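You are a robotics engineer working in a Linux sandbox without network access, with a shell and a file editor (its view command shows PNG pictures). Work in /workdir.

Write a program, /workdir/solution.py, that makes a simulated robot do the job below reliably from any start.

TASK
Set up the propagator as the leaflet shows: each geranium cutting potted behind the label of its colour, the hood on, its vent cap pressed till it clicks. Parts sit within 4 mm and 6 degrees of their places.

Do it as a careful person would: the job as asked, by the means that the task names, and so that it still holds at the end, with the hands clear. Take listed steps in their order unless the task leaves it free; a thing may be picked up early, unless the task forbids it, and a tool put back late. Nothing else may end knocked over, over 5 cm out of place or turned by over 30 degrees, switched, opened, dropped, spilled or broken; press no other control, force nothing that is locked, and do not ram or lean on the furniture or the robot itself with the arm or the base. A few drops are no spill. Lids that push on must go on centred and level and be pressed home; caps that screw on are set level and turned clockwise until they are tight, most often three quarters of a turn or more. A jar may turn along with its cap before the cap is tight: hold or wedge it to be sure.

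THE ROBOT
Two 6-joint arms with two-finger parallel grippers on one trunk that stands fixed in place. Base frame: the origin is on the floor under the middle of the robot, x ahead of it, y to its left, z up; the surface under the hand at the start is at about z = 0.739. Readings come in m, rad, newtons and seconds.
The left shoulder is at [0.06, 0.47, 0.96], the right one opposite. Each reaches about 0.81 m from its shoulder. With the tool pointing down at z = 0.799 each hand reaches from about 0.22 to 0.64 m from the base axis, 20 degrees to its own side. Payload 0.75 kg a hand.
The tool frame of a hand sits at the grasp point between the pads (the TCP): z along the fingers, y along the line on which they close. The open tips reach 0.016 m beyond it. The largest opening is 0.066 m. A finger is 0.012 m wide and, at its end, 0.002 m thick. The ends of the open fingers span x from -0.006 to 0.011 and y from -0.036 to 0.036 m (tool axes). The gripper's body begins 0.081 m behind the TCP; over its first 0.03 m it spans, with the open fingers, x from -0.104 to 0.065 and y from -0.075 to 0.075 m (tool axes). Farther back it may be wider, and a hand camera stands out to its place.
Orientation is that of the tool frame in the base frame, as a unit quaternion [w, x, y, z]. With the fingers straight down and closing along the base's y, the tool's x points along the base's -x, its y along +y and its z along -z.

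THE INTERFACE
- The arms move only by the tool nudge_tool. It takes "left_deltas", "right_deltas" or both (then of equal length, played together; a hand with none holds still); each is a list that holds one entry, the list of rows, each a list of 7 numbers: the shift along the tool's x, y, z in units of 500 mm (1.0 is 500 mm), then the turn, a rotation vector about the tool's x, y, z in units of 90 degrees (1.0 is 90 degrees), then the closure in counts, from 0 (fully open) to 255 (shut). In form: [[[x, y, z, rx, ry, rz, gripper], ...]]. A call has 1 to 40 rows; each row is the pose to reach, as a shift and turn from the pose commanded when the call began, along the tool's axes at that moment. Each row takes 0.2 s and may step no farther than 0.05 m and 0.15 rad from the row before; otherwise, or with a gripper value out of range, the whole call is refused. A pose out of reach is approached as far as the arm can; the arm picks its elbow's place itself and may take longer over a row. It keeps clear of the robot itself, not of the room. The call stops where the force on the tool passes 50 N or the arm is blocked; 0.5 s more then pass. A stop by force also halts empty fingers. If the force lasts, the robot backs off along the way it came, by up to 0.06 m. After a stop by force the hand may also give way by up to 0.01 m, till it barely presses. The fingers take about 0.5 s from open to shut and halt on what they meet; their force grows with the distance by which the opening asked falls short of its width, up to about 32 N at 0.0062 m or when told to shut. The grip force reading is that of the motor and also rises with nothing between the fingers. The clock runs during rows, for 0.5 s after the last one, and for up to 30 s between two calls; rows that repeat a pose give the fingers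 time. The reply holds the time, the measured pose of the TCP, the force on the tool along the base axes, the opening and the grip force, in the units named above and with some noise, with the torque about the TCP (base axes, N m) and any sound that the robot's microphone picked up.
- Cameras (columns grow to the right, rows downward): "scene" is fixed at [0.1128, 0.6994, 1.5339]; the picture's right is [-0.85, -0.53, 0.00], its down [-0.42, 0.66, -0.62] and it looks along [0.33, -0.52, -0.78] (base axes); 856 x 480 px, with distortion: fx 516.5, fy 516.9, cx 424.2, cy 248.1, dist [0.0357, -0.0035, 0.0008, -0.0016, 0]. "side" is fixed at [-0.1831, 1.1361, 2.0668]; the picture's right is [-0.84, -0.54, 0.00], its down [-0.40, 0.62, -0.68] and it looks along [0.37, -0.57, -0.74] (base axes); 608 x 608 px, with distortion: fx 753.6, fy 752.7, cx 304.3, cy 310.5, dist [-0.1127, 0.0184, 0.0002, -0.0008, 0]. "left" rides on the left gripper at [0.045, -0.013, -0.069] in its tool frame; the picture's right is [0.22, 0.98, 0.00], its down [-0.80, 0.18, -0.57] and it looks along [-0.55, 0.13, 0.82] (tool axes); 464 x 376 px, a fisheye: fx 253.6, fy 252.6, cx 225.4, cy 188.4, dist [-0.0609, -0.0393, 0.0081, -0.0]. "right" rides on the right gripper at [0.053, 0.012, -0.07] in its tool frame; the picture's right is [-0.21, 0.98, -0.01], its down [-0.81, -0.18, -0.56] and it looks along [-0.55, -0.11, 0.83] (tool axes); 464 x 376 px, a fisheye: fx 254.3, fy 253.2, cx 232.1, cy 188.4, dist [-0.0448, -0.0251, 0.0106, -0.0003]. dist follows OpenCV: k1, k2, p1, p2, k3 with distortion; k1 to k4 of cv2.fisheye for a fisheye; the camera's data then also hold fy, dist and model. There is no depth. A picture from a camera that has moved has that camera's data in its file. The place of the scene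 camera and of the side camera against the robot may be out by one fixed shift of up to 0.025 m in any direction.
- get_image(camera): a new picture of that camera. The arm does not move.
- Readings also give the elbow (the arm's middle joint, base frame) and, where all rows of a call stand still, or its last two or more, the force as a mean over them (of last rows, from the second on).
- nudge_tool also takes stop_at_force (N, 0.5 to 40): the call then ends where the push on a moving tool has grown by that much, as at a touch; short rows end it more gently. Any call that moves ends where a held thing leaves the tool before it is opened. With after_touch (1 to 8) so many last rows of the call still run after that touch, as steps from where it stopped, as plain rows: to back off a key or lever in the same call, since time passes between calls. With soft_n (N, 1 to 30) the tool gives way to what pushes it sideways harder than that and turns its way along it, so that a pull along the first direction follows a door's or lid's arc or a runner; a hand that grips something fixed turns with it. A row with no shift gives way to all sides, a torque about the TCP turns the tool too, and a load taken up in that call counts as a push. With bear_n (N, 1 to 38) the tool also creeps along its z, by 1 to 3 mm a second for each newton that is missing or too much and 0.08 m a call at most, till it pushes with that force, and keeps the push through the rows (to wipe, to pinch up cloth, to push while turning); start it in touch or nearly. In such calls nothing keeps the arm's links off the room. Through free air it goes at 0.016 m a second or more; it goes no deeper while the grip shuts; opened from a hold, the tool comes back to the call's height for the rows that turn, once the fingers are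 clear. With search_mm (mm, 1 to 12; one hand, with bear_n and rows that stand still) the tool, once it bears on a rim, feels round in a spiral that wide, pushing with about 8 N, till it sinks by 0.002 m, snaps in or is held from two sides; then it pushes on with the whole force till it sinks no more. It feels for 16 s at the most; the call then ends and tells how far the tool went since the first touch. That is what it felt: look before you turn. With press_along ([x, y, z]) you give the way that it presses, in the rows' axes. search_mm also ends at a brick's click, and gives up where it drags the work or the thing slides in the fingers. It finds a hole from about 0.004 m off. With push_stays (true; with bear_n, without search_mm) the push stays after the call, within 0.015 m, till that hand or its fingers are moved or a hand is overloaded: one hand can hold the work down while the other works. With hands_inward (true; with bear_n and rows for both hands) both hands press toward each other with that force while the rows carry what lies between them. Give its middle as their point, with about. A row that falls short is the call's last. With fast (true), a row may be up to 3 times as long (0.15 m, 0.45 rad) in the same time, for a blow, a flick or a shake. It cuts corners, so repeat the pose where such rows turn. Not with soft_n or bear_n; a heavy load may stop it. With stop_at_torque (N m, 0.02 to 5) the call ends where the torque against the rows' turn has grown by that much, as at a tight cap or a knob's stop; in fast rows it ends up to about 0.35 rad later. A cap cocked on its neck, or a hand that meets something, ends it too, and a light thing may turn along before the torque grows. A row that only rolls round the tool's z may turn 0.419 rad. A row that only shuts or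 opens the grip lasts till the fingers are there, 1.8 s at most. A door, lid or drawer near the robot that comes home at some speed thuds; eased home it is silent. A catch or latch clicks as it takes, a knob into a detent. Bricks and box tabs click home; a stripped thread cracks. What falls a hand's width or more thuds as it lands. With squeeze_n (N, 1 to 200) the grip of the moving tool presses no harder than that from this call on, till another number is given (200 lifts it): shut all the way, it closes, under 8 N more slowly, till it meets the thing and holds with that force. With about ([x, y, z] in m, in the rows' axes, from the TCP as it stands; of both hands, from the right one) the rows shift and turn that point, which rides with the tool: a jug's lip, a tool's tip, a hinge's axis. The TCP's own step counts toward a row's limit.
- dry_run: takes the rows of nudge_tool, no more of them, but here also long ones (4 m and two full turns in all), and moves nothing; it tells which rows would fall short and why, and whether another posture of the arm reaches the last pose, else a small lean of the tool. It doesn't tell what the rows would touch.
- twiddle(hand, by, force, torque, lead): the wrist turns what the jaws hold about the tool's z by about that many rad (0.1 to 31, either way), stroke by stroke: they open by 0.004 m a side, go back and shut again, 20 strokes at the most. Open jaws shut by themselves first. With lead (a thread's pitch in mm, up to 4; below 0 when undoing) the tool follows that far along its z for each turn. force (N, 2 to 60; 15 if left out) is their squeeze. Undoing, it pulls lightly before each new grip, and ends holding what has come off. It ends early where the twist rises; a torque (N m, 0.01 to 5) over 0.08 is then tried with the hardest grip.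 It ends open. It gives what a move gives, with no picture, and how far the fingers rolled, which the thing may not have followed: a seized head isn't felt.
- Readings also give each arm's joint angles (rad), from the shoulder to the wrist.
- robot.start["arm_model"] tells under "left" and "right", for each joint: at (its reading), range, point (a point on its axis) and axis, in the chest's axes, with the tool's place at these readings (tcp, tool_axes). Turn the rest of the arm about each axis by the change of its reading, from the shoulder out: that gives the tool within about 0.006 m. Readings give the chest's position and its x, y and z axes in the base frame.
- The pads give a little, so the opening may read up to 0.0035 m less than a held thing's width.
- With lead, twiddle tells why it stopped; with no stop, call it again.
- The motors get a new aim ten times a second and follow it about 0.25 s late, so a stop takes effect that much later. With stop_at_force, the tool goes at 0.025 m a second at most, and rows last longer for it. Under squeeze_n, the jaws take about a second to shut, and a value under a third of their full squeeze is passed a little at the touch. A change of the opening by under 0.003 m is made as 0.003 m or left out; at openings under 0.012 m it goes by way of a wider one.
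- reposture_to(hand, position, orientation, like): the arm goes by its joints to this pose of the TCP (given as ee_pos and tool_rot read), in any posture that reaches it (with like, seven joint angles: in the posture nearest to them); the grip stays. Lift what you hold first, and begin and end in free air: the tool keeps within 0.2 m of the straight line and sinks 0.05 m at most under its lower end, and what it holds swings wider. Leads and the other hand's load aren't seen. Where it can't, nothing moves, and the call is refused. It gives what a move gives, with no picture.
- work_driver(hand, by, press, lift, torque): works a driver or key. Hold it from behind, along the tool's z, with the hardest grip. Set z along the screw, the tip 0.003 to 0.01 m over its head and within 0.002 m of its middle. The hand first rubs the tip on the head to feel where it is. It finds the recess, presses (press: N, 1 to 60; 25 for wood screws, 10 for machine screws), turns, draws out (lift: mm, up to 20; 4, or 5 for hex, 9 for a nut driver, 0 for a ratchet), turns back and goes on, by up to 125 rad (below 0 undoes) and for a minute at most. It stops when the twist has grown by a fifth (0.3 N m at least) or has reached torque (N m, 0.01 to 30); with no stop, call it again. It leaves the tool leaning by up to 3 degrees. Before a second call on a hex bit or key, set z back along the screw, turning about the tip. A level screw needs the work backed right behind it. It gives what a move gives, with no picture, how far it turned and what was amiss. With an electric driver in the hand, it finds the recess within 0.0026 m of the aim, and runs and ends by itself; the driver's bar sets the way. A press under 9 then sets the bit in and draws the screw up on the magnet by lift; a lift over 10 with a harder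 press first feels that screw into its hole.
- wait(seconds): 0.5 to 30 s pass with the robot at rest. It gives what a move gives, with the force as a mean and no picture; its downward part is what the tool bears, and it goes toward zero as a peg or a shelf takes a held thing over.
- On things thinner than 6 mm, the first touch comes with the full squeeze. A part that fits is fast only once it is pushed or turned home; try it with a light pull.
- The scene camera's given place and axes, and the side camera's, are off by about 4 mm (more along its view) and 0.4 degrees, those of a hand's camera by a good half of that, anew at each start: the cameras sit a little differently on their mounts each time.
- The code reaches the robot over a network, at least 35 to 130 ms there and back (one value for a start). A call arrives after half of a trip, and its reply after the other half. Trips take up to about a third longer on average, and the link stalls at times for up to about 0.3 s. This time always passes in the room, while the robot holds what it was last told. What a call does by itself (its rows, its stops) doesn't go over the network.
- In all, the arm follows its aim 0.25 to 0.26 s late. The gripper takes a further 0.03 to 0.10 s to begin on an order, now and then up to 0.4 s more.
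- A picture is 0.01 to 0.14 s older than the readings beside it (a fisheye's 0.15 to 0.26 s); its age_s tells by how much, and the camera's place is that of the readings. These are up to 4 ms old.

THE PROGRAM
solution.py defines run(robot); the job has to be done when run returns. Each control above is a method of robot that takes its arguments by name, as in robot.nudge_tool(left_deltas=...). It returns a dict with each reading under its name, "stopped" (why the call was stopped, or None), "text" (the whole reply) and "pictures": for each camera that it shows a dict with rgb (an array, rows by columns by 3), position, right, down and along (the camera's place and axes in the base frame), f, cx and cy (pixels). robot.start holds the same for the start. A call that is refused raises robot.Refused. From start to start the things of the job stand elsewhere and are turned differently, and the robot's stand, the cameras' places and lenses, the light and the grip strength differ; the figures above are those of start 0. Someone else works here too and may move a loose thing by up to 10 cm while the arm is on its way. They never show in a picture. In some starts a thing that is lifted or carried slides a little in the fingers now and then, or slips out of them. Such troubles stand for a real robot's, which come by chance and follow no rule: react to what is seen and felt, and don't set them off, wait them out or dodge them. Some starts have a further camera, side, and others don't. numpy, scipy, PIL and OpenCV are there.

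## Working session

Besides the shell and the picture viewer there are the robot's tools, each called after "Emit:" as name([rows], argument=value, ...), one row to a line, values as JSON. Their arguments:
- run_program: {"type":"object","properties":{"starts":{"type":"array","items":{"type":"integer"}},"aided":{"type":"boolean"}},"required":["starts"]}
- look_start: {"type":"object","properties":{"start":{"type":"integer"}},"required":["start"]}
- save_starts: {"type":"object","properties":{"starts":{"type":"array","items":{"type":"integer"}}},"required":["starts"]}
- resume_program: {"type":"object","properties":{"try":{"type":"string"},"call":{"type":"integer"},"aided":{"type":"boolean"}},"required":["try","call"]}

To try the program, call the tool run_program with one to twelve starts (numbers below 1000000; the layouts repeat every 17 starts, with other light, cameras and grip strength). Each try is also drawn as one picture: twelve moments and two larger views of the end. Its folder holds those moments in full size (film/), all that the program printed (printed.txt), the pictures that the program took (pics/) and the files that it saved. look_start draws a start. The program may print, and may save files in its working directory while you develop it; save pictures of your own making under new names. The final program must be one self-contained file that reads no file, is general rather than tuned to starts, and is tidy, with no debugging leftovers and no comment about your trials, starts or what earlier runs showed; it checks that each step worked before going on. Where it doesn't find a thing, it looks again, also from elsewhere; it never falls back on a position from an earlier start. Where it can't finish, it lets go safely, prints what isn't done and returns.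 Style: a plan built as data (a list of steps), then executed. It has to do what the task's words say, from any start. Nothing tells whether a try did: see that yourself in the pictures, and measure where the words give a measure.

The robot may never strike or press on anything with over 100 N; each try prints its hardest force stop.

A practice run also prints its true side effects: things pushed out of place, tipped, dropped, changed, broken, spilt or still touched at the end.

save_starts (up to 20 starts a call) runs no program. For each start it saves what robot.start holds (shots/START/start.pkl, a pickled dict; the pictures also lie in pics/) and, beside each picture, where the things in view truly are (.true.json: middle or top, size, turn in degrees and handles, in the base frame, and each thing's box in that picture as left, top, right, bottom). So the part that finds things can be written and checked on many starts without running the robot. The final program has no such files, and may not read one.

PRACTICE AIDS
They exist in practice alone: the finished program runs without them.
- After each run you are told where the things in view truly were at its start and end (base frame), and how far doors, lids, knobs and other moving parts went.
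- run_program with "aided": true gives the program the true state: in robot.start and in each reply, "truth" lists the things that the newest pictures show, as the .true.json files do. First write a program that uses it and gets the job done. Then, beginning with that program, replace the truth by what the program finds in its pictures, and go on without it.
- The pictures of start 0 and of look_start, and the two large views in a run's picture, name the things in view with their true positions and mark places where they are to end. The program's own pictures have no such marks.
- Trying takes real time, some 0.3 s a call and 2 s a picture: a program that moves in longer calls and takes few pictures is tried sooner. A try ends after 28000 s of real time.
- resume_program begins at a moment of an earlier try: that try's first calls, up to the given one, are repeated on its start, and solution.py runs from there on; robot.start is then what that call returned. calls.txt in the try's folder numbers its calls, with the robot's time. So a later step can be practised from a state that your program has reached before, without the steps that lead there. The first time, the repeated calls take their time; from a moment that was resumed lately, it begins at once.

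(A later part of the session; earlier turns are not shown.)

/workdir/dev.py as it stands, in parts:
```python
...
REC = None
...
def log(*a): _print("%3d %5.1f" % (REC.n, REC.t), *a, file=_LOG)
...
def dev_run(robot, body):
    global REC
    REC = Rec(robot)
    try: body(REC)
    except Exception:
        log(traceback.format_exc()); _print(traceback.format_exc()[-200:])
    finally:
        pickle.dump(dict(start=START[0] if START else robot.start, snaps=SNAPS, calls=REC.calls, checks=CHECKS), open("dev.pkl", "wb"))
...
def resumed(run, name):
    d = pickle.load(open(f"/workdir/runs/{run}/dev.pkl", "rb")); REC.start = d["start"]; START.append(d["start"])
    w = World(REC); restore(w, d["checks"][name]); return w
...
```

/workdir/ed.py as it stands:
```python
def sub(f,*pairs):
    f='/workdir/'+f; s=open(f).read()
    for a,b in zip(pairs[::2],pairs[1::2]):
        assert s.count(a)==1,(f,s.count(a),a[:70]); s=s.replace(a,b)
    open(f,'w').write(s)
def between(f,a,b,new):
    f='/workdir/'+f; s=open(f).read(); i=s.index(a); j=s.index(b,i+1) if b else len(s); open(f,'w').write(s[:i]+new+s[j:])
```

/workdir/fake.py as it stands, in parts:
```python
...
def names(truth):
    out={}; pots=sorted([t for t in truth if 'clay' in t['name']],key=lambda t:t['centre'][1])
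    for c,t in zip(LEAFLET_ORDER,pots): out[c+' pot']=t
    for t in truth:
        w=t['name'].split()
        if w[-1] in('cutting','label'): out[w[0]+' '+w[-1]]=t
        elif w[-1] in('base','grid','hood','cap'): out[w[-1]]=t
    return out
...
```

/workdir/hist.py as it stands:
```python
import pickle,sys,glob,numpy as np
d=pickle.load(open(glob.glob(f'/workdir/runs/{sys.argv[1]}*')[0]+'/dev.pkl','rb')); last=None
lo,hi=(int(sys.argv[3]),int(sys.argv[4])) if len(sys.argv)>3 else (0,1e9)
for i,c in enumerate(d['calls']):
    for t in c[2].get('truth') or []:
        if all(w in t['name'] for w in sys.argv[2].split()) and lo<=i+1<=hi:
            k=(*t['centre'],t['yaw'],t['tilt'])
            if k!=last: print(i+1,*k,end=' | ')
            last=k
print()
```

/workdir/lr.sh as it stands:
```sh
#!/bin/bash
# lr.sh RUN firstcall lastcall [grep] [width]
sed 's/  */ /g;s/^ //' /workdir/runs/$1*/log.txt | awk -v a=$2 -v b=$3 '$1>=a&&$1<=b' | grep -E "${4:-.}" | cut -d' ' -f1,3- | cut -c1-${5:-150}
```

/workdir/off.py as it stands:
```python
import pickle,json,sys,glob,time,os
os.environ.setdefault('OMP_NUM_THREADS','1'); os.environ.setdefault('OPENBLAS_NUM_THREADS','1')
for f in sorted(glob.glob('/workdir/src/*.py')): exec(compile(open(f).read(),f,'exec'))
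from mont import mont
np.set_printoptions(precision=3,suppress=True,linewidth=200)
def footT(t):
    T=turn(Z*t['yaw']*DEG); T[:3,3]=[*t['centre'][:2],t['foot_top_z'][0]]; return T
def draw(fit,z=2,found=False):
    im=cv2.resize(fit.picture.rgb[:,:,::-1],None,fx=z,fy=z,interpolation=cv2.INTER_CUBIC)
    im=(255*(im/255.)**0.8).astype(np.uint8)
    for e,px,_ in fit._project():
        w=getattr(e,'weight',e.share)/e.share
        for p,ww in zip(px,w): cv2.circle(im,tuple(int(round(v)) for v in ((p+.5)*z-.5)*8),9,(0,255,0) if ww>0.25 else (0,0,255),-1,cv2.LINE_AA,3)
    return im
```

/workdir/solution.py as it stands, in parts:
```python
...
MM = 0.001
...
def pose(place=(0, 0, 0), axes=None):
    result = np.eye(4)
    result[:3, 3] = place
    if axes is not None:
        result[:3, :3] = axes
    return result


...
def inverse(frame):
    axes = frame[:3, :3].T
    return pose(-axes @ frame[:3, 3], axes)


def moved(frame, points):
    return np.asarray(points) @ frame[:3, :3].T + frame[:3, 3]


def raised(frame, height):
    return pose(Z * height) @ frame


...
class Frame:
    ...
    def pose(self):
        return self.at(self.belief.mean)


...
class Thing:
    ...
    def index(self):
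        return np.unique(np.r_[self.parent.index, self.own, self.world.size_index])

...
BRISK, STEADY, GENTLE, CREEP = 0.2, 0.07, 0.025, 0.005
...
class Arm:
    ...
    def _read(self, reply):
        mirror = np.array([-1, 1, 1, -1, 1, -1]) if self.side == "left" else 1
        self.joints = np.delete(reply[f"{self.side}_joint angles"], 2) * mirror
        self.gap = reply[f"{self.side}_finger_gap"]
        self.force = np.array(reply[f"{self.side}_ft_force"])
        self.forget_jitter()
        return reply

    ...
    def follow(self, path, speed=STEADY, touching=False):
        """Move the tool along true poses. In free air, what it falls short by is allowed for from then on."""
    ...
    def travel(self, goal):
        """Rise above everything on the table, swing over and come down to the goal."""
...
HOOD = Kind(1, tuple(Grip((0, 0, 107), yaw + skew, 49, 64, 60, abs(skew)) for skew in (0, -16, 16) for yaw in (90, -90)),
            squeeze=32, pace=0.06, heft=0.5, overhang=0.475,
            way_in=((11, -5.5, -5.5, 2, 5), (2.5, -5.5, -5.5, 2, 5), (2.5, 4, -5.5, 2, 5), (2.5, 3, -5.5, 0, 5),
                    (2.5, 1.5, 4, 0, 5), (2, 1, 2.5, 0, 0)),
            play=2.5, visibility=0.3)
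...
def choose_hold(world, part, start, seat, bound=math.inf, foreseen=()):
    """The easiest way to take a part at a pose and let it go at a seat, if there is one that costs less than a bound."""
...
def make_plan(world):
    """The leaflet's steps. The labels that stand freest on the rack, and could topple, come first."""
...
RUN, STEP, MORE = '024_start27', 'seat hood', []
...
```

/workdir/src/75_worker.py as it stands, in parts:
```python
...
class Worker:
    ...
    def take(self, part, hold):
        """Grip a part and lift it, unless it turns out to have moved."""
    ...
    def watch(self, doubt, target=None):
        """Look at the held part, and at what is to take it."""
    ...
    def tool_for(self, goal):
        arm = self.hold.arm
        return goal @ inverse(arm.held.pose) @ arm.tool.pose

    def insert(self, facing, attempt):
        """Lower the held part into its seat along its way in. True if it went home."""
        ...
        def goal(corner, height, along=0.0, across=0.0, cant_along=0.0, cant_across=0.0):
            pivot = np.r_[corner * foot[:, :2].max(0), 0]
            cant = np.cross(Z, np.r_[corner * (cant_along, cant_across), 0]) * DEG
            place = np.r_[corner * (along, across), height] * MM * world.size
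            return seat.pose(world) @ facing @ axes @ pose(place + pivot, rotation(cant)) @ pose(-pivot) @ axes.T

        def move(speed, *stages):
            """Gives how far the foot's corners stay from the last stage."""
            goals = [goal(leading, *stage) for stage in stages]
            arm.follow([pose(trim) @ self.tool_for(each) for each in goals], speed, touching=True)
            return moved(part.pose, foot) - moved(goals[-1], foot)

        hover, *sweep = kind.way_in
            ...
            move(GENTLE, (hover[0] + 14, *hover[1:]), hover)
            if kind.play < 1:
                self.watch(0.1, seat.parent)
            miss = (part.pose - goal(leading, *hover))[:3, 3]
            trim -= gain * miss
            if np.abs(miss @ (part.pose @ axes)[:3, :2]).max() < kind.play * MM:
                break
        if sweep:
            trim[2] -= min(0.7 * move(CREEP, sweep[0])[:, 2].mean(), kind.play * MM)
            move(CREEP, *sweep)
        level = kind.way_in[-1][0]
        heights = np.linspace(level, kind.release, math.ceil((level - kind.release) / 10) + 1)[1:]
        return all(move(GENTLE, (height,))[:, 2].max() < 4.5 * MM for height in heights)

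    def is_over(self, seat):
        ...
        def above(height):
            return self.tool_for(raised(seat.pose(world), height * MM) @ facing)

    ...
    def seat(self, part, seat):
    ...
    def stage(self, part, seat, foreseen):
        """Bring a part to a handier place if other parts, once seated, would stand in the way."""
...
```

```bash
cd /workdir; sh lr.sh 025_start27 9 74 "move|TEXT|PRINT|INSERT|SLIDE|SEAT" 130 | head -30; python hist.py 025_start27 "propagator base" | head -20;  python hist.py 025_start27 "clear hood" | head
```

```text
9 move l [691.1 76.1 100.6] miss [ 1.1 -0.2 1.5 -0.1 -0.2 0.1] F [-13.4 11.5 2.4]
14 move l [692.3 341.2 102.4] miss [-1. -0.1 0.2 -0.3 0.1 -0.2] F [-8.9 3.4 -0.5]
15 move l [692.3 341.2 142.4] miss [-1. -1.4 -3. -0.1 0.7 -0.1] F [ 0.8 0.7 -9.5]
17 move l [691.1 339.7 253.1] miss [-1.2 1.6 -1.5 0.3 -0.1 0.3] F [ 5.5 -1.4 -8. ]
19 move l [552.9 124.8 181.8] miss [ 2.7 -1.6 5.1 -0.5 -0.8 0.2] F [ 0.5 -1.1 0.5]
21 move l [557.6 125.8 161.1] miss [-0. 1.4 1. 0.1 0.3 0.2] F [-1.7 0.8 -0.2]
22 move l [558. 124.7 152.2] miss [ 0.7 0.1 0.7 -0.4 0.1 0.1] F [ 1. -1.7 0.2]
25 move l [556. 122.5 142.9] miss [ 1.3 -0.4 1.6 -0.1 0.3 -0.1] F [ 8.5 -7.6 -7.4]
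26 move l [553.7 123.7 141. ] miss [ 2. -0.9 4.5 -0.3 -0.1 -0.5] F [ 8. -5.8 -6.4]
26 INSERT hood False [2.1 2.9 3.9]
27 move l [553.3 124.8 182.6] miss [-1.4 1.7 -4.2 0.2 0.6 -0.2] F [ 1.3 0.6 -8.7]
29 move l [550.7 124.8 162.2] miss [ 1.6 -1.1 4.3 -0.8 -0.2 0.3] F [ 1. -1.5 0. ]
30 move l [549.3 126.6 159.2] miss [ 0.8 -2.6 5. -0.7 -0.3 0.1] F [ 1. -1.6 -0.9]
31 move l [549.3 127.8 149.9] miss [ 1.4 -2.6 5.4 -0.9 -0.6 0.1] F [ 0.5 -1.2 0.1]
34 move l [550.6 125. 138.9] miss [ 2. -2.2 9.9 -0.3 -1.1 -0.3] F [-7.4 5.7 3.2]
35 move l [553.1 125.6 136.9] miss [ 2.1 -3.1 11.2 -0.4 -1. -0.5] F [-7.1 6. 3.2]
35 INSERT hood False [0.6 2.8 6.2]
36 move l [554.6 122.7 183.1] miss [0.6 0.6 0.4 0.1 0.1 0.3] F [ 0.9 0.3 -8.8]
38 move l [556.6 124.3 161.7] miss [-0. -0.3 1.8 -0. -0.2 0.1] F [-3. 2.4 -0.4]
39 move l [556.3 124.5 152.2] miss [ 1.2 -1.5 4.4 -0.4 -0.7 0. ] F [ 0.4 -1.3 0.1]
42 move l [554.2 122.3 140.7] miss [ 2.7 -2.7 9.1 -0.9 -0.7 0. ] F [ 7.7 -6. -4.7]
43 move l [552. 123.6 138.8] miss [ 4.5 -4. 10.6 -1.2 -1.5 0.1] F [ 4.6 -4.6 8.4]
43 INSERT hood False [5.1 8. 7.4]
44 move l [552.3 123.3 183.2] miss [-0.4 -1.1 0.6 -0.3 -0. -0. ] F [ 0.9 0.2 -8.8]
46 move l [548.3 126. 162.4] miss [ 1.2 -2.2 4.5 -0.3 -0.3 -0.1] F [ 1.3 -0.2 -0.4]
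47 move l [547. 127.9 159.3] miss [ 1. -2.7 3.6 -0.5 -0.4 -0. ] F [ 1.2 -0.4 -1.1]
48 move l [546.8 128.8 150.8] miss [ 0.3 -3.2 2.9 -0.4 -0. -0.5] F [ 0.5 0.7 -1.3]
51 move l [548.2 126.1 141.1] miss [ 0.7 -1. 5.8 0.7 -0.9 -0.9] F [-7.2 5.6 1. ]
52 move l [550.7 126.8 139.2] miss [ 0.9 -2.4 8.2 0.7 -0.8 -1.1] F [-8.2 6.7 2.8]
52 INSERT hood False [-2. 0.8 5.2]
1 0.55 0.13 0.756 -98.0 0 | 23 0.55 0.127 0.756 -98.0 0 | 24 0.554 0.126 0.756 -98.0 0 | 26 0.553 0.126 0.756 -98.0 0 | 27 0.553 0.127 0.756 -98.0 0 | 32 0.553 0.125 0.756 -98.0 0 | 33 0.546 0.127 0.756 -98.0 0 | 49 0.546 0.123 0.756 -98.0 0 | 50 0.543 0.124 0.756 -99.0 0 | 52 0.545 0.124 0.756 -99.0 0 | 58 0.544 0.124 0.756 -99.0 0 | 59 0.544 0.123 0.756 -99.0 0 | 66 0.544 0.121 0.756 -99.0 0 | 67 0.543 0.122 0.756 -98.0 0 | 
1 0.688 0.081 0.789 -96.0 0 | 10 0.688 0.08 0.789 -96.0 0 | 11 0.688 0.134 0.789 -105.0 0 | 12 0.7 0.228 0.789 -98.0 0 | 13 0.688 0.323 0.789 -91.0 0 | 14 0.686 0.343 0.789 -82.0 0 | 15 0.686 0.342 0.826 -81.0 1 | 17 0.686 0.344 0.939 -81.0 0 | 18 0.572 0.15 0.941 -96.0 1 | 19 0.553 0.127 0.871 -98.0 1 | 21 0.55 0.133 0.847 -98.0 5 | 22 0.551 0.13 0.837 -98.0 4 | 23 0.553 0.127 0.832 -98.0 4 | 24 0.553 0.126 0.828 -98.0 0 | 25 0.553 0.126 0.828 -98.0 1 | 26 0.552 0.127 0.829 -98.0 1 | 27 0.548 0.13 0.863 -98.0 0 | 29 0.553 0.128 0.851 -98.0 6 | 30 0.551 0.128 0.848 -99.0 6 | 31 0.552 0.13 0.839 -99.0 7 | 32 0.552 0.123 0.837 -98.0 7 | 33 0.545 0.128 0.831 -99.0 4 | 34 0.549 0.126 0.833 -99.0 2 | 35 0.552 0.126 0.833 -99.0 2 | 36 0.551 0.127 0.867 -99.0 1 | 37 0.551 0.127 0.867 -98.0 1 | 38 0.549 0.13 0.848 -98.0 4 | 39 0.551 0.129 0.842 -98.0 4 | 40 0.55 0.119 0.839 -98.0 3 | 41 0.558 0.123 0.835 -98.0 1 | 42 0.554 0.122 0.835 -98.0 2 | 43 0.554 0.122 0.835 -98.0 3 | 44 0.548 0.125 0.867 -98.0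 1 | 46 0.55 0.129 0.851 -98.0 6 | 47 0.549 0.13 0.847 -98.0 7 | 48 0.548 0.131 0.837 -98.0 6 | 49 0.549 0.125 0.837 -98.0 7 | 50 0.543 0.13 0.833 -99.0 2 | 51 0.544 0.13 0.831 -99.0 1 | 52 0.547 0.13 0.831 -99.0 1 | 53 0.546 0.128 0.867 -98.0 1 | 55 0.55 0.126 0.85 -98.0 4 | 56 0.55 0.127 0.841 -97.0 4 | 57 0.549 0.118 0.838 -98.0 3 | 58 0.556 0.121 0.834 -98.0 1 | 59 0.553 0.122 0.832 -98.0 3 | 60 0.552 0.122 0.831 -98.0 4 | 61 0.549 0.124 0.865 -98.0 3 | 63 0.55 0.125 0.851 -98.0 7 | 64 0.548 0.126 0.847 -98.0 7 | 65 0.547 0.126 0.839 -98.0 6 | 66 0.547 0.119 0.837 -98.0 6 | 67 0.539 0.123 0.831 -98.0 3 | 68 0.543 0.123 0.828 -98.0 1 | 69 0.544 0.123 0.828 -98.0 0 | 70 0.545 0.123 0.828 -98.0 0 | 
```

```bash
cd /workdir && for d in runs/01[6-9]* runs/02*; do echo -n "${d#runs/} "; grep -a "INSERT hood" $d/log.txt | sed 's/.*INSERT hood //;s/  */ /g' | tr '\n' ' '; echo; done | grep "\["; sh lr.sh 024_start27 484 500 "move|INSERT|look" 130; sh lr.sh 025_start27 19 28 "look" 130
```

```text
016_start22 True [0.6 1. 1.8] 
017_start18 False [ 4.7 4.7 10.5] False [ 2.5 -0.4 4. ] True [ 1.1 -0.4 1.2] 
017_start19 True [3.2 0.5 1.9] 
017_start20 False [-2.9 1.7 6.2] False [-1.7 1.7 3.5] True [-0.7 -0.5 -0.6] 
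017_start24 True [1.9 1.3 2.3] 
017_start25 True [1.6 0.9 0.3] 
017_start30 True [ 0.2 -1.4 1.2] 
017_start31 False [-3.5 4.6 5.8] True [-0.6 -0.9 1. ] 
019_start23 True [1.2 0.7 2.2] 
019_start26 True [1.5 1.4 1.3] 
019_start28 False [4.2 6.5 4.6] True [1.2 0.1 1.3] 
019_start30 True [-1.8 -1.3 -0.2] 
019_start31 True [-0.5 -1.1 1.3] 
019_start33 True [0.5 2.2 1.6] 
024_start27 True [0.2 0.2 2.2] 
024_start41 True [0.6 1.2 2.1] 
024_start52 False [2.1 1.6 4.2] True [-2.4 -1. -0.9] 
025_start27 False [2.1 2.9 3.9] False [0.6 2.8 6.2] False [5.1 8. 7.4] False [-2. 0.8 5.2] False [1.5 5. 4.7] True [ 0.5 -1. 0.7] 
484 move l [550.7 125.1 178.8] miss [ 1.4 -1.6 2.2 -0.2 0.1 0.2] F [ 1.8 -0.8 1.1]
485 look#138 l base n1 0.82 err[-1.9 -4.2 2. ] yaw0 tilt 0/0
485 look#138 l hood n1 0.15 err[-1.8 -3.5 7.5] yaw-1 tilt 0/0
485 look#138 l hood n1 0.50 err[-1.7 -4.4 2.4] yaw-0 tilt 1/0
486 move l [551.5 128.4 162.8] miss [ 1.4 0. 1.8 -0.3 -0.5 0.1] F [ 1.2 -1.5 0.2]
487 move l [549.7 128.9 153.3] miss [ 0.4 -0.4 0.8 -0.2 -0.1 -0.2] F [ 1.7 -0.4 1.1]
490 move l [547.7 126.6 144. ] miss [ 1.1 -0.3 0.4 -0.1 0.2 -0.3] F [ 8.8 -7.8 -6.4]
491 move l [545.4 127.9 142.1] miss [ 1.8 -0.3 3.1 -0.2 -0.1 -0.2] F [ 9.4 -8.5 -6. ]
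491 INSERT hood True [0.2 0.2 2.2]
493 move l [519.2 129.7 218.8] miss [ 1.3 -1.7 9.9 -0.8 -1.3 -0.4] F [ 7.9 -6.5 -1.9]
495 look#139 l base n2 0.88 err[-1.9 -4. 2. ] yaw-0 tilt 0/0
496 move l [263.2 24.6 177.4] miss [ 1. -0.6 3.9 -0.6 -0. 0.1] F [ 2. -6.6 -2.3]
497 look#140 l cap n1 0.95 err[-2.4 -3.6 1.7] yaw0 tilt 0/0
499 move l [349.3 3.5 59. ] miss [-0.7 -0.5 1.6 -0.1 -0.2 -0.2] F [ 0.3 -2.3 2.7]
500 look#141 l cap n1 0.94 err[-2.4 -3.3 1.7] yaw0 tilt 0/0
20 look#5 l base n1 1.00 err[-0.8 -4.8 2. ] yaw-0 tilt 0/0
20 look#5 l hood n1 0.46 err[-1.4 -3.8 3.6] yaw0 tilt 0/1
28 look#6 l base n1 0.80 err[-2.5 -4. 2. ] yaw-1 tilt 0/0
28 look#6 l hood n1 0.42 err[-0.8 -3. 2.5] yaw-0 tilt 1/0
```

```bash
cd /workdir && python - <<'E'
from ed import *
sub('src/75_worker.py','''            """Gives how far the foot's corners stay from the last stage."""
            goals = [goal(leading, *stage) for stage in stages]
            arm.follow([pose(trim) @ self.tool_for(each) for each in goals], speed, touching=True)
            return moved(part.pose, foot) - moved(goals[-1], foot)
''','''            """Gives how far the leading corner, and the highest one, stay over the last stage."""
            goals = [goal(leading, *stage) for stage in stages]
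            arm.follow([pose(trim) @ self.tool_for(each) for each in goals], speed, touching=True)
            reached, wanted = moved(part.pose, foot)[:, 2], moved(goals[-1], foot)[:, 2]
            return reached.min() - wanted.min(), reached.max() - wanted.max()
''','''move(CREEP, sweep[0])[:, 2].mean()''','''move(CREEP, sweep[0])[0]''',
'''        level = kind.way_in[-1][0]
        heights = np.linspace(level, kind.release, math.ceil((level - kind.release) / 10) + 1)[1:]
        return all(move(GENTLE, (height,))[:, 2].max() < 4.5 * MM for height in heights)
''','''        level = kind.way_in[-1][0]
        heights = np.linspace(level, kind.release, math.ceil((level - kind.release) / 10) + 1)[1:]
        return all(move(GENTLE, (height,))[1] < (4.5 - min(0, height)) * MM for height in heights)
''')
E
cat > ex12.py <<'E'
VARIANTS = {
 "old": (0, ((11, -5.5, -5.5, 2, 5), (2.5, -5.5, -5.5, 2, 5), (2.5, 4, -5.5, 2, 5), (2.5, 3, -5.5, 0, 5), (2.5, 1.5, 4, 0, 5), (2, 1, 2.5, 0, 0))),
 "new": (-3, ((10, -2.5, -2.5, 2, 6), (0, -2.5, -2.5, 2, 6), (0, 4, -2.5, 2, 6), (-1, 3, -2.5, 0, 6), (-1, 1.5, 4.5, 0, 6), (-2, 1, 3, 0, 0))),
}
def body(robot):
    w = resumed(RUN, STEP); w.tabletop = np.array([[0, 0, 1]])
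    for a in w.arms.values(): a._read(robot.r.start)
    k = Worker(w); plan = make_plan(w); names = list(map(str, plan)); part, seat = plan[names.index(STEP)].arguments
    while not k.hold: k.take(part, choose_hold(w, part, part.pose, seat))
    arm = k.hold.arm; above = lambda h: k.tool_for(raised(seat.pose(w), h * MM)); arm.travel(above(41))
    for i in range(NUM):
        name = list(VARIANTS)[i // 2 % len(VARIANTS)]
        object.__setattr__(HOOD, "release", VARIANTS[name][0]); object.__setattr__(HOOD, "way_in", VARIANTS[name][1])
        k.watch(1.5, seat.parent)
        T = lambda n: [t for t in REC.calls[-1][2]["truth"] if t["name"] == n][0]
        b0 = np.array(T("propagator base")["centre"])
        ok = k.insert(np.eye(4), i)
        h, b = T("clear hood"), T("propagator base")
        top = moved(inverse(seat.pose(w)) @ part.model, part.shape.corners[part.shape.corners[:, 2] < 1])[:, 2] / MM
        log("TRY", name, i % 2, ok, "top %.1f mean %.1f" % (top.max(), top.mean()), "true", np.subtract(h["centre"], b["centre"]) / MM, h["tilt"], "base", ((b["centre"] - b0) / MM)[:2])
        arm.follow([raised(arm.tool.pose, 0.02), above(41)])
def run(robot): dev_run(robot, body)
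E
cat > rs2.sh <<'E'
cd /workdir; (cat src/*.py dev.py; echo; echo "RUN, STEP, NUM = '$1', '$2', $3"; cat ex12.py) > solution.py
E
sh rs2.sh 024_start27 "seat hood" 20; for r in 019_start31 019_start28 017_start18; do grep -a "CHECKPOINT seat hood" runs/$r/log.txt; done
```

```text
409 737.6 === CHECKPOINT seat hood
490 895.7 === CHECKPOINT seat hood
405 703.9 === CHECKPOINT seat hood
```

Emit:
resume_program(try="024_start27", call=440, aided=true)

```text
start 27: the program ran to its end; ended at 1291 s after 181 calls; force stops 0; side effects: cut hood is still touched; picture: runs/026_start27/film.png
truly, at the start (base frame, m): propagator base middle [0.55, 0.129, 0.756], turned -97.0 degrees; pot grid middle [0.407, 0.144, 0.737], turned -92.0 degrees; clay pot middle [0.41, 0.352, 0.759], turned -81.0 degrees; red geranium cutting middle [0.5, -0.144, 0.782], turned -102.0 degrees; red plant label middle [0.589, 0.413, 0.768], turned 92.0 degrees; clay pot middle [0.392, 0.48, 0.759], turned -84.0 degrees; white geranium cutting middle [0.363, -0.103, 0.782], turned -72.0 degrees; white plant label middle [0.578, 0.355, 0.768], turned 101.0 degrees; clay pot middle [0.5, 0.374, 0.759], turned -87.0 degrees; pink geranium cutting middle [0.464, -0.091, 0.782], turned -57.0 degrees; pink plant label middle [0.585, 0.509, 0.768], turned 92.0 degrees; clay pot middle [0.515, 0.463, 0.759], turned -105.0 degrees; purple geranium cutting middle [0.417, -0.165, 0.782], turned -74.0 degrees; purple plant label middle [0.597, 0.468, 0.768], turned 94.0 degrees; clear hood middle [0.688, 0.081, 0.789], turned -96.0 degrees; vent cap middle [0.627, -0.131, 0.742], turned -46.0 degrees
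truly, at the end (base frame, m): propagator base middle [0.579, 0.116, 0.756], turned -107.0 degrees; pot grid middle [0.579, 0.117, 0.764], turned -108.0 degrees; clay pot middle [0.58, 0.082, 0.766], turned 7.0 degrees; red geranium cutting middle [0.616, 0.209, 0.794], turned -137.0 degrees; red plant label middle [0.576, 0.221, 0.771], turned 72.0 degrees; clay pot middle [0.56, 0.019, 0.766], turned 154.0 degrees; white geranium cutting middle [0.599, 0.144, 0.794], turned 13.0 degrees; white plant label middle [0.556, 0.158, 0.771], turned 72.0 degrees; clay pot middle [0.619, 0.207, 0.766], turned 17.0 degrees; pink geranium cutting middle [0.579, 0.083, 0.794], turned 2.0 degrees; pink plant label middle [0.536, 0.096, 0.771], turned -108.0 degrees; clay pot middle [0.6, 0.144, 0.766], turned 162.0 degrees; purple geranium cutting middle [0.561, 0.017, 0.794], turned -122.0 degrees; purple plant label middle [0.517, 0.033, 0.771], turned 72.0 degrees; clear hood middle [0.581, 0.119, 0.868], turned -109.0 degrees; vent cap middle [0.382, -0.001, 0.742], turned 12.0 degrees
```

```bash
cd /workdir && sh lr.sh 026 1 999 "TRY|TEXT|Error" | sort -k3,3 -s
```

```text
42 TRY new 0 False top 11.3 mean 6.6 true [10. -6. 79.] 3 base [0. 0.]
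51 TRY new 1 False top 7.0 mean 3.4 true [ 0. -6. 75.] 1 base [-1. 1.]
76 TRY new 0 False top 11.2 mean 6.6 true [11. -5. 79.] 3 base [0. 0.]
84 TRY new 1 True top 2.4 mean 1.0 true [-2. -1. 72.] 1 base [ 8. -1.]
108 TRY new 0 False top 10.9 mean 6.7 true [ 7. -6. 79.] 3 base [0. 0.]
116 TRY new 1 False top 4.8 mean 2.9 true [ 6. -1. 75.] 4 base [ 1. -2.]
140 TRY new 0 False top 9.0 mean 6.6 true [-2. -4. 75.] 1 base [7. 1.]
148 TRY new 1 False top 13.2 mean 9.5 true [-1. 1. 72.] 0 base [ 8. -1.]
172 TRY new 0 True top 3.7 mean 2.6 true [-2. 1. 73.] 1 base [ 5. -4.]
180 TRY new 1 False top 10.0 mean 7.5 true [ 8. -2. 78.] 3 base [1. 0.]
26 TRY old 0 True top 2.2 mean 1.2 true [-2. 1. 73.] 0 base [ 2. -3.]
34 TRY old 1 True top 1.0 mean 0.1 true [ 1. 1. 72.] 0 base [-3. -1.]
59 TRY old 0 True top 2.2 mean 1.0 true [-1. 2. 72.] 0 base [ 4. -2.]
68 TRY old 1 True top 0.2 mean -0.3 true [ 1. 0. 72.] 0 base [-4. 0.]
92 TRY old 0 True top 1.6 mean 0.8 true [-1. 2. 72.] 0 base [ 2. -3.]
100 TRY old 1 True top 0.9 mean 0.6 true [-1. -1. 72.] 0 base [ 4. -1.]
124 TRY old 0 True top 3.2 mean 2.9 true [-1. 2. 75.] 1 base [ 1. -2.]
132 TRY old 1 False top 7.7 mean 6.0 true [-2. -1. 72.] 0 base [7. 1.]
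156 TRY old 0 False top 7.2 mean 5.8 true [ 6. -2. 76.] 5 base [ 0. -2.]
164 TRY old 1 False top 9.4 mean 7.5 true [ 9. -1. 78.] 3 base [0. 0.]
```

```bash
cd /workdir; sh lr.sh 026 1 999 "look.*hood|SLIDE" 100 | head -50; python see.py 026_start27 3 1.4 5 7 20 5r 7r 20r
```

```text
2 look#1 l hood n1 0.80 err[-0.1 -3. 1.7] yaw-0 tilt 0/0
5 look#2 l hood n1 0.55 err[-0. -3.7 1.7] yaw-0 tilt 0/0
7 look#3 l hood n1 0.33 err[-0. -4.1 1.7] yaw0 tilt 0/0
16 look#4 l hood n1 0.50 err[ 0.7 -2.8 1.7] yaw0 tilt 0/0
20 look#5 l hood n1 0.54 err[-0.8 -3.5 1.7] yaw-0 tilt 0/0
28 look#6 l hood n1 0.53 err[-0.3 -2.8 2.1] yaw1 tilt 0/0
36 look#7 l hood n1 0.51 err[-1.1 -2.9 2. ] yaw0 tilt 0/1
44 look#8 l hood n1 0.55 err[-1.5 -2.6 1. ] yaw0 tilt 1/1
53 look#9 l hood n1 0.50 err[-1. -3.3 2.1] yaw0 tilt 1/1
61 look#10 l hood n1 0.50 err[-0.3 -2.3 1.9] yaw0 tilt 0/0
70 look#11 l hood n1 0.51 err[-0.8 -2.5 1.4] yaw0 tilt 0/0
78 look#12 l hood n1 0.46 err[-0.7 -3.2 2.1] yaw-0 tilt 1/1
86 look#13 l hood n1 0.45 err[-1.7 -3.5 1.9] yaw0 tilt 0/0
94 look#14 l hood n1 0.42 err[-0.5 -2.4 1.5] yaw1 tilt 0/0
102 look#15 l hood n1 0.42 err[-1.2 -2.7 1.7] yaw0 tilt 0/0
110 look#16 l hood n1 0.43 err[-1.3 -2.8 1.7] yaw-0 tilt 1/1
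118 look#17 l hood n1 0.44 err[-1.9 -2.7 0.4] yaw0 tilt 2/3
118 SLIDE hood [ 4 -2 1] tilt 3 left 3
126 look#18 l hood n1 0.44 err[-1.4 -2.5 1.6] yaw-0 tilt 0/0
134 look#19 l hood n1 0.32 err[-0.4 -2.1 5.2] yaw0 tilt 2/1
134 SLIDE hood [ 1 -1 -5] tilt 1 left 4
142 look#20 l hood n1 0.42 err[-2. -1.9 5.4] yaw0 tilt 2/2
142 SLIDE hood [ 1 -2 -4] tilt 2 left 5
150 look#21 l hood n1 0.10 err[-1.9 -4. 10.6] yaw1 tilt 0/2
150 look#21 l hood n1 0.77 err[-4.2 -3.4 2.2] yaw1 tilt 2/2
150 SLIDE hood [ 2 0 -9] tilt 2 left 4
158 look#22 l hood n1 0.62 err[-3.7 -2.2 2. ] yaw1 tilt 3/4
158 SLIDE hood [ 6 -3 -1] tilt 4 left 4
166 look#23 l hood n1 0.64 err[-4. -3.4 2.8] yaw2 tilt 0/1
166 SLIDE hood [ 4 0 -1] tilt 1 left 4
174 look#24 l hood n1 0.69 err[-3.4 -3.1 2.2] yaw1 tilt 0/0
```

View /workdir/v/a.png

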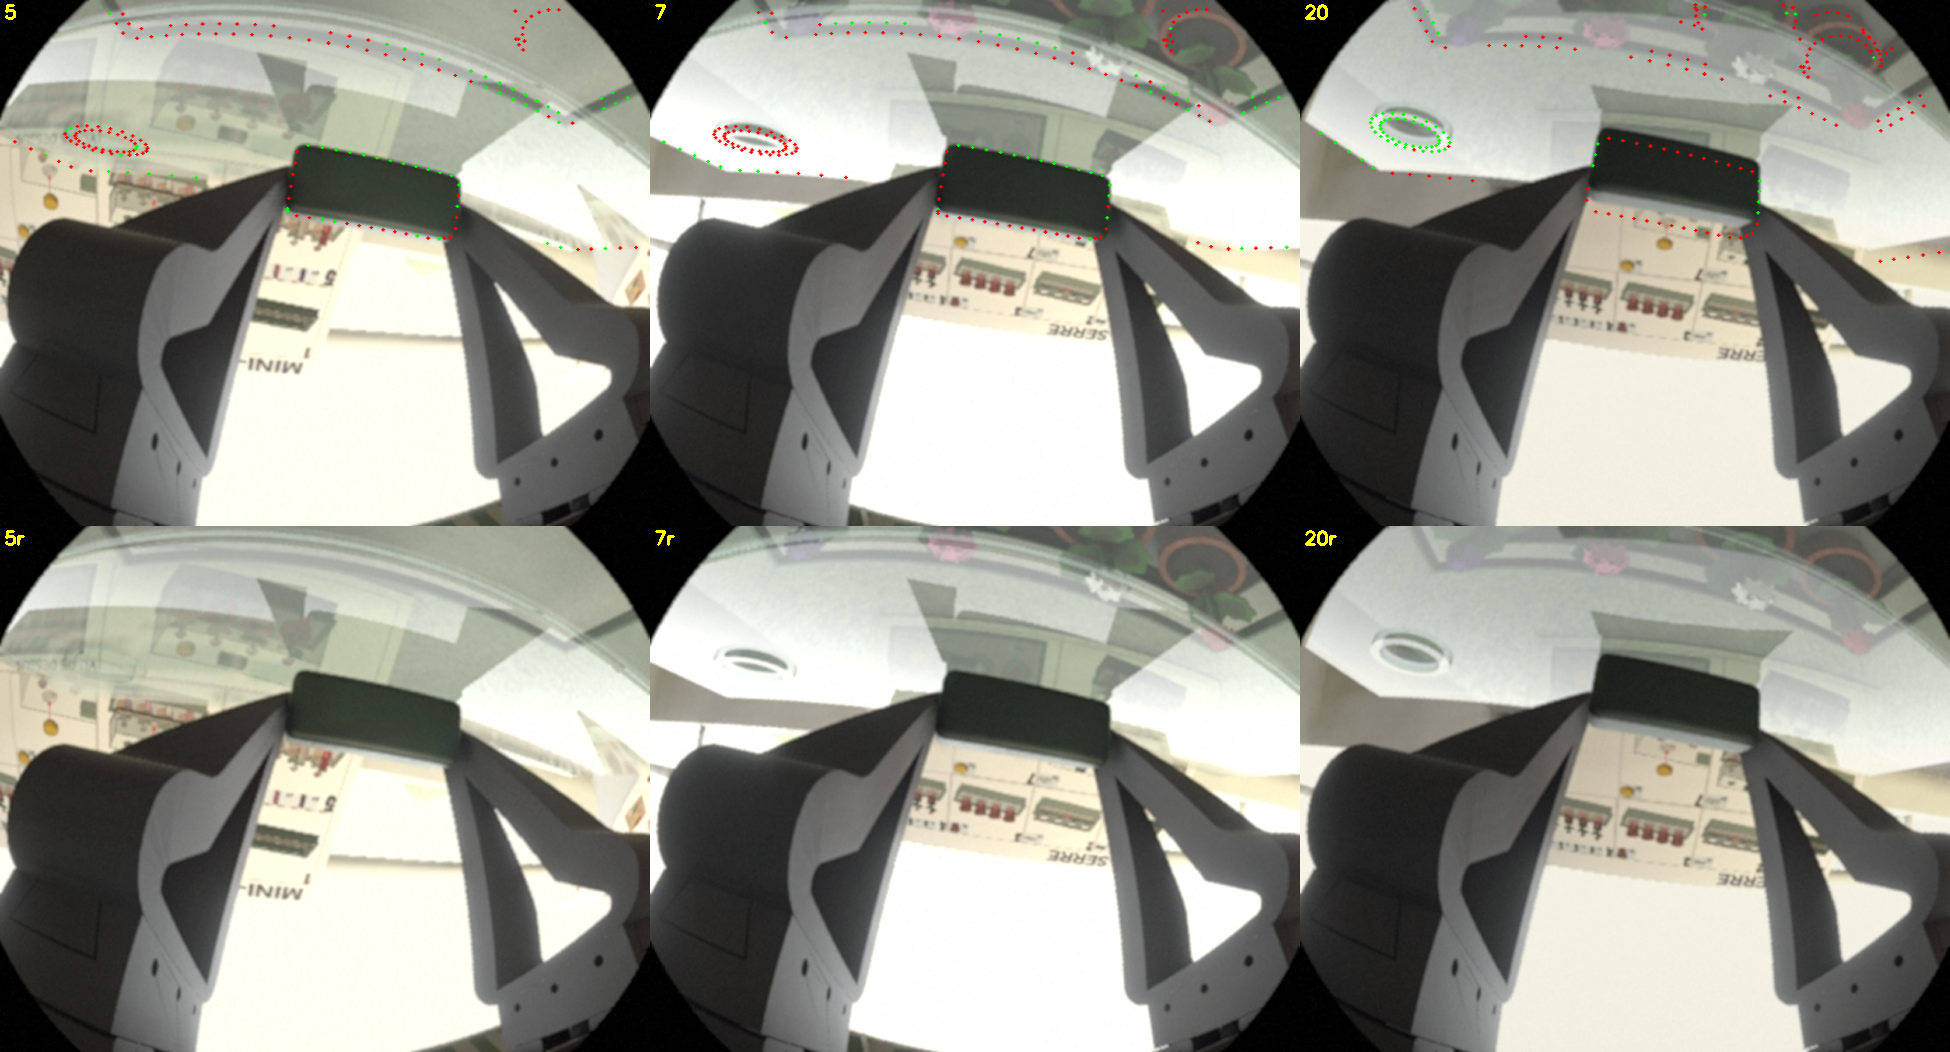

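```bash
cd /workdir && sh lr.sh 026 1 999 "look.*base|COLOUR" 70 | cut -d' ' -f1,5- | paste - - ; cat src/45_fitting.py; cat see.py
```

```text
20 n1 0.92 err[-0.5 -4.1 2. ] yaw-0 tilt 0/0	28 n1 0.89 err[ 0.2 -3.8 2. ] yaw0 tilt 0/0
36 n1 0.83 err[ 1. -4.6 2. ] yaw1 tilt 0/0	44 n1 0.88 err[ 0.5 -4.5 2. ] yaw1 tilt 0/0
53 n1 0.92 err[ 1.1 -3.8 2. ] yaw-0 tilt 0/0	61 n1 0.86 err[-0.8 -3.5 2. ] yaw-1 tilt 0/0
70 n1 0.87 err[ 1.8 -3.9 2. ] yaw1 tilt 0/0	78 n1 0.83 err[ 1.4 -4.2 2. ] yaw1 tilt 0/0
86 n1 0.88 err[-1.9 -3.3 2. ] yaw-1 tilt 0/0	94 n1 0.92 err[-0.7 -3.5 2. ] yaw-0 tilt 0/0
102 n1 0.94 err[-1.5 -4. 2. ] yaw-1 tilt 0/0	110 n1 0.89 err[-1.9 -4.4 2. ] yaw-1 tilt 0/0
118 n1 0.86 err[-2.6 -2.8 2. ] yaw-1 tilt 0/0	126 n1 0.73 err[-1.4 -2.7 2. ] yaw-1 tilt 0/0
134 n1 0.67 err[-2.9 -2.6 2. ] yaw-1 tilt 0/0	142 n3 0.63 err[-1.7 -3.4 2. ] yaw-1 tilt 0/0
150 n3 0.49 red pot:0.5 white pot:0.1 err[-2.1 -3.7 2. 	158 n1 0.77 err[-1.4 -3. 2. ] yaw-0 tilt 0/0
166 n1 0.69 err[-1.6 -3.9 2. ] yaw-0 tilt 0/0	174 n1 0.66 err[-1.8 -2.9 2. ] yaw-0 tilt 0/0
# ---------------------------------------------------------------- fitting shapes to pictures

def edge_samples(shape, eye):
    """All edge samples of a shape: rows, whether they face the eye, tint inside, tint outside (nan: what's behind)."""
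    rows, shown, inside, outside = [], [], [], []
    groups = [(*solid.outline(eye), solid.material, None) for solid in shape.solids]
    groups += [(samples, samples[:, 2] < eye[2], inner, outer) for samples, inner, outer in shape.marks]
    for samples, facing, inner, outer in groups:
        rows.append(samples)
        shown.append(facing)
        inside.append(np.tile(TINTS[inner], (len(samples), 1)))
        outside.append(np.tile(TINTS[outer] if outer else [np.nan] * 3, (len(samples), 1)))
    return np.vstack(rows), np.concatenate(shown), np.vstack(inside), np.vstack(outside)


def first_hits(placed, eye, rays, margin=0.0, veiled=False):
    """Distance to the first opaque solid along each ray, and its tint. placed: (shape, model matrix) pairs."""
    distance = np.full(len(rays), np.inf)
    tint = np.tile(TINTS["table"], (len(rays), 1))
    for shape, model in placed:
        back = np.linalg.inv(model)
        local_eye, local_rays = moved(back, eye), rays @ back[:3, :3].T
        miss = np.linalg.norm(np.cross(shape.middle - local_eye, unit(local_rays)), axis=1)
        near = np.flatnonzero(miss < shape.radius + margin)
        for solid in shape.solids if len(near) else ():
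            if veiled or solid.material != "clear":
                entry = solid.entry(local_eye, local_rays[near], margin)
                nearer = entry < distance[near]
                distance[near[nearer]] = entry[nearer]
                tint[near[nearer]] = TINTS[solid.material]
    return distance, tint


class Edges:
    """The edges of a shape that should show in a picture, with the colour step expected across each."""

    def __init__(self, picture, camera, shape, model, others):
        eye, seen_from = camera[:3, 3], inverse(camera) @ model
        rows, shown, inside, outside = edge_samples(shape, moved(np.linalg.inv(model), eye))
        pixels = picture.project(moved(seen_from, rows[:, :3]))
        numbers = np.flatnonzero(shown & picture.shows(pixels))
        rows, inside, outside, pixels = rows[numbers], inside[numbers], outside[numbers], pixels[numbers]
        points = rows[:, :3]
        along = picture.project(moved(seen_from, points + 0.2 * rows[:, 3:6])) - pixels
        outward = picture.project(moved(seen_from, points + 0.2 * rows[:, 6:])) - pixels
        normals = unit(along)[:, ::-1] * [1, -1]
        normals *= np.sign((normals * outward).sum(1))[:, None]
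        distance = np.linalg.norm(moved(model, points) - eye, axis=1)

        beside = picture.rays(pixels + 1.5 * normals) @ camera[:3, :3].T
        behind, tint = first_hits([(shape, model), *others], eye, beside)
        is_mark = ~np.isnan(outside[:, 0])
        step = inside - np.where(is_mark[:, None], outside, tint)
        hue = step - step.mean(1, keepdims=True)
        blend_of = unit(hue + (step - hue) * np.where(np.linalg.norm(hue, axis=1, keepdims=True) > 0.2, 0.012, 1))
        strength = (blend_of * step).sum(1)
        cover = first_hits(others, eye, unit(moved(model, points) - eye), 2.0, shape.faint)[0]
        keep = (strength > 0.15) & (cover > distance - 4 * MM) & (is_mark | (behind > distance - 3 * MM))

        self.picture, self.numbers = picture, numbers[keep]
        self.points, self.pixels, self.normals = points[keep], pixels[keep], normals[keep]
        self.blend, self.strength, self.distance = blend_of[keep], strength[keep], distance[keep]
        self.contrast = (blend_of * 2 * np.tanh(step / 2)).sum(1)[keep]
        self.roughness = shape.roughness * MM * picture.focal[0] / self.distance
        crowd = np.linalg.norm(self.pixels[:, None] - self.pixels, axis=2) < 3
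        self.share = 1 / np.maximum(1, (crowd & (self.normals @ self.normals.T > 0.5)).sum(1))

    def agreement(self, pixels, blur, some=slice(None)):
        """How well the picture shows these edges at each set of pixels: 1 at best."""
        reach = self.normals[some] * max(1.2, 1.2 * blur)
        image = self.picture.smooth(blur)
        step = ((lookup(image, pixels - reach) - lookup(image, pixels + reach)) * self.blend[some]).sum(-1)
        return np.tanh(2.5 * np.maximum(step / self.strength[some], -0.05)) @ self.share[some] / self.share[some].sum()

    def locate(self, pixels, reach):
        """Where the picture has each edge, near these pixels, and how clear it is there (0: not found)."""
        offsets = np.arange(-reach - 1.5, reach + 1.75, 0.5)
        line = pixels[:, None] + offsets[:, None] * self.normals[:, None]
        along = (self.normals[:, ::-1] * [1, -1])[:, None]
        colours = sum(lookup(self.picture.plain, line + side * along) for side in (-2.1, -0.7, 0.7, 2.1))
        profile = (colours / colours.mean(1, keepdims=True) * self.blend[:, None]).sum(2)
        step = (profile[:, :-4] - profile[:, 4:]) / self.contrast[:, None]
        before, here, after = step[:, :-2], step[:, 1:-1], step[:, 2:]
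        offsets = offsets[3:-3]
        peaks = np.where((here >= before) & (here > after), here, 0)
        best = (np.minimum(peaks, 0.8) * np.exp(-0.5 * (offsets / reach) ** 2)).argmax(1)
        before, here, after, peak = (values[np.arange(len(best)), best] for values in (before, here, after, peaks))
        shift = offsets[best] + np.clip(0.25 * (before - after) / np.minimum(before - 2 * here + after, -1e-9), -1, 1)
        return pixels + shift[:, None] * self.normals, np.where(peak > 0.12, np.minimum(peak / 0.35, 1), 0)


class Fit:
    """Pulls a copy of the belief toward the edges that some things show in one picture."""

    def __init__(self, world, picture, things):
        self.world, self.belief, self.picture = world, world.belief, picture
        self.camera = picture.camera
        self.state = self.belief.mean.copy()
        self.keep(things)

    def _sample(self):
        camera = self.camera.at(self.state)
        placed = {thing: (thing.shape, thing.model_at(self.state)) for thing in (*self.world.known(), *self.things)}
        self.edges = {}
        for thing in self.things:
            others = [entry for other, entry in placed.items() if other is not thing]
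            edges = Edges(self.picture, camera, *placed[thing], others + self.picture.screens * thing.scaled)
            if edges.share.sum() >= 5:
                self.edges[thing] = edges
        self.index = np.unique(np.concatenate([self.camera.index, *(thing.index for thing in self.edges)]))

    def keep(self, things):
        self.things, self.support = things, {}
        self._sample()
        return self

    def _project(self):
        """For each thing: the pixels of its edges, and their derivatives by the entries in index."""
        view, view_slopes = slopes(lambda state: inverse(self.camera.at(state)), self.state, self.camera.index)
        for thing, edges in self.edges.items():
            model, model_slopes = slopes(thing.model_at, self.state, thing.index)
            change = np.zeros((len(self.index), 4, 4))
            change[np.searchsorted(self.index, self.camera.index)] += view_slopes @ model
            change[np.searchsorted(self.index, thing.index)] += view @ model_slopes
            points = moved(view @ model, edges.points)
            pixels = self.picture.project(points)
            lens = np.stack([self.picture.project(points + 1e-6 * axis) - pixels for axis in (X, Y, Z)], 2) / 1e-6
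            shifts = np.einsum("kij,nj->nik", change[:, :3], np.c_[edges.points, np.ones(len(points))])
            yield edges, pixels, lens @ shifts

    def search(self):
        """Try many of the poses that the belief allows, and narrow down on those that suit the picture."""
        if not self.edges:
            return self
        parts = list(self._project())
        root = self.belief.root(self.index)
        stride = 1 + sum(len(pixels) for _, pixels, _ in parts) // 300
        some = slice(None, None, stride)
        sway = np.vstack([jacobian[some].reshape(-1, len(root)) for _, _, jacobian in parts]) @ root
        _, sizes, modes = np.linalg.svd(sway / math.sqrt(len(sway) / 2), full_matrices=False)
        if sizes[0] < 1.2:
            return self
        count = min(7, (sizes > 0.5).sum())
        sizes, modes = sizes[:count], root @ modes[:count].T
        weights = np.sqrt([edges.share.sum() for edges, _, _ in parts])
        dice = np.random.default_rng(0)
        draws, width = 1.3 * dice.standard_normal((int(np.clip(sizes[0] ** 2 * 20, 300, 3000)), count)), 0.4
        for _ in range(7):
            blur = min((0, 1, 2, 3), key=lambda level: abs(level - 0.5 * width * sizes[0]))
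            merit = sum(weight * edges.agreement(pixels[some] + np.moveaxis(jacobian[some] @ modes @ draws.T, 2, 0),
                                                 blur, some)
                        for weight, (edges, pixels, jacobian) in zip(weights, parts)) / weights.sum()
            best = draws[np.argsort(0.003 * (draws ** 2).sum(1) - merit)[:12]]
            steps = np.minimum(0.5, 0.6 * width * sizes[0] / sizes) * dice.standard_normal((240, count))
            draws, width = np.vstack([best, np.repeat(best, 20, 0) + steps]), width * 0.65
        self.state[self.index] += modes @ best[0]
        self._sample()
        return self

    def refine(self, reaches=(4, 2.5, 2)):
        """An iterated Kalman update on the nearest edges. Sets support: the share of each thing's edges found."""
        if not self.edges:
            return self
        prior = self.belief.cov[np.ix_(self.index, self.index)]
        for reach in reaches:
            begun = (self.state - self.belief.mean)[self.index]
            rows = []
            for edges, pixels, jacobian in self._project():
                edges.found, clarity = edges.locate(pixels, reach)
                slope = np.einsum("ni,nik->nk", edges.normals, jacobian)
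                rows.append((edges, slope, ((edges.found - pixels) * edges.normals).sum(1) + slope @ begun, clarity))
            change = begun
            for tolerance in (reach, reach / 2, 1.0, 0.8):
                self.information, pull = np.zeros_like(prior), np.zeros(len(prior))
                for edges, slope, miss, clarity in rows:
                    misfit = (miss - slope @ change) / np.hypot(tolerance, edges.roughness)
                    edges.weight = clarity * edges.share / (1 + misfit ** 2) ** 2
                    information, gradient = self._evidence(edges, slope, miss)
                    self.information += information
                    pull += gradient
                self.gain = np.linalg.inv(np.eye(len(prior)) + self.information @ prior)
                change = prior @ self.gain @ pull
            self.state = self.belief.mean + self.belief.cov[:, self.index] @ self.gain @ pull
        self.surprise = math.sqrt(max(0.0, change @ self.gain @ pull))
        for thing, (edges, slope, miss, clarity) in zip(self.edges, rows):
            allowed = 1.1 + 1.5 * edges.roughness
            self.support[thing] = edges.share @ ((clarity > 0) & (abs(miss - slope @ change) < allowed)) / edges.share.sum()
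        return self

    def _evidence(self, edges, slope, miss):
        """Normal equations of one thing's edges, allowing for a common shift and swelling of its outline."""
        weight = edges.weight / (0.45 ** 2 + (2.5 * edges.roughness) ** 2)
        common = np.c_[edges.normals, np.ones(len(miss))]
        slack = 0.2 + 0.7 * edges.roughness.mean()
        both = np.c_[slope, miss]
        coupling = common.T * weight @ both
        inner = common.T * weight @ common + np.diag(1 / np.array([slack, slack, 0.35]) ** 2)
        normal = both.T * weight @ both - coupling.T @ np.linalg.solve(inner, coupling)
        return normal[:-1, :-1], normal[:-1, -1]

    def accept(self):
        columns = self.belief.cov[:, self.index]
        shrink = columns @ self.gain @ self.information @ columns.T
        self.belief.cov -= (shrink + shrink.T) / 2
        self.belief.mean = self.state


from off import *
_s=open('/workdir/dev.py').read(); exec(_s[_s.index('def six('):_s.index('SNAPS = {}')])
class Run:
    def __init__(s,run):
        s.dir=sorted(glob.glob(f'/workdir/runs/{run}*'),key=len)[0]; s.d=pickle.load(open(s.dir+'/dev.pkl','rb')); s.start=s.d['start']; s.w=World(s)
        s.files=sorted((f for f in glob.glob(s.dir+'/pics/*.png') if not os.path.basename(f).startswith('000')),key=lambda f:int(os.path.basename(f).split('_')[0]))
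        s.truths=[c[2].get('truth') for c in s.d['calls'] if c[0]=='get_image']
    def pic(s,n,after=False):
        cam,a,b=s.d['snaps'][n]; f=s.files[n-1]; assert cam in f,(f,cam); j=json.load(open(f[:-4]+'.json')); j['rgb']=cv2.imread(f)[:,:,::-1].copy()
        restore(s.w,{**b,'cov':a['cov']} if after and b else a); return s.w.situate(Picture(cam,j))
if __name__=='__main__':
    r=Run(sys.argv[1]); ims=[]
    for a in sys.argv[4:]:
        raw=a.endswith('r'); p=r.pic(int(a.rstrip('r')),True); f=Fit(r.w,p,[] if raw else r.w.known())
        for e,px,_ in f._project(): fo,c=e.locate(px,2); e.weight=e.share*(c>0)*(np.linalg.norm(fo-px,axis=1)<1.2)
        ims.append(draw(f,float(sys.argv[3])))
    mont(ims,int(sys.argv[2]),labels=sys.argv[4:])
```

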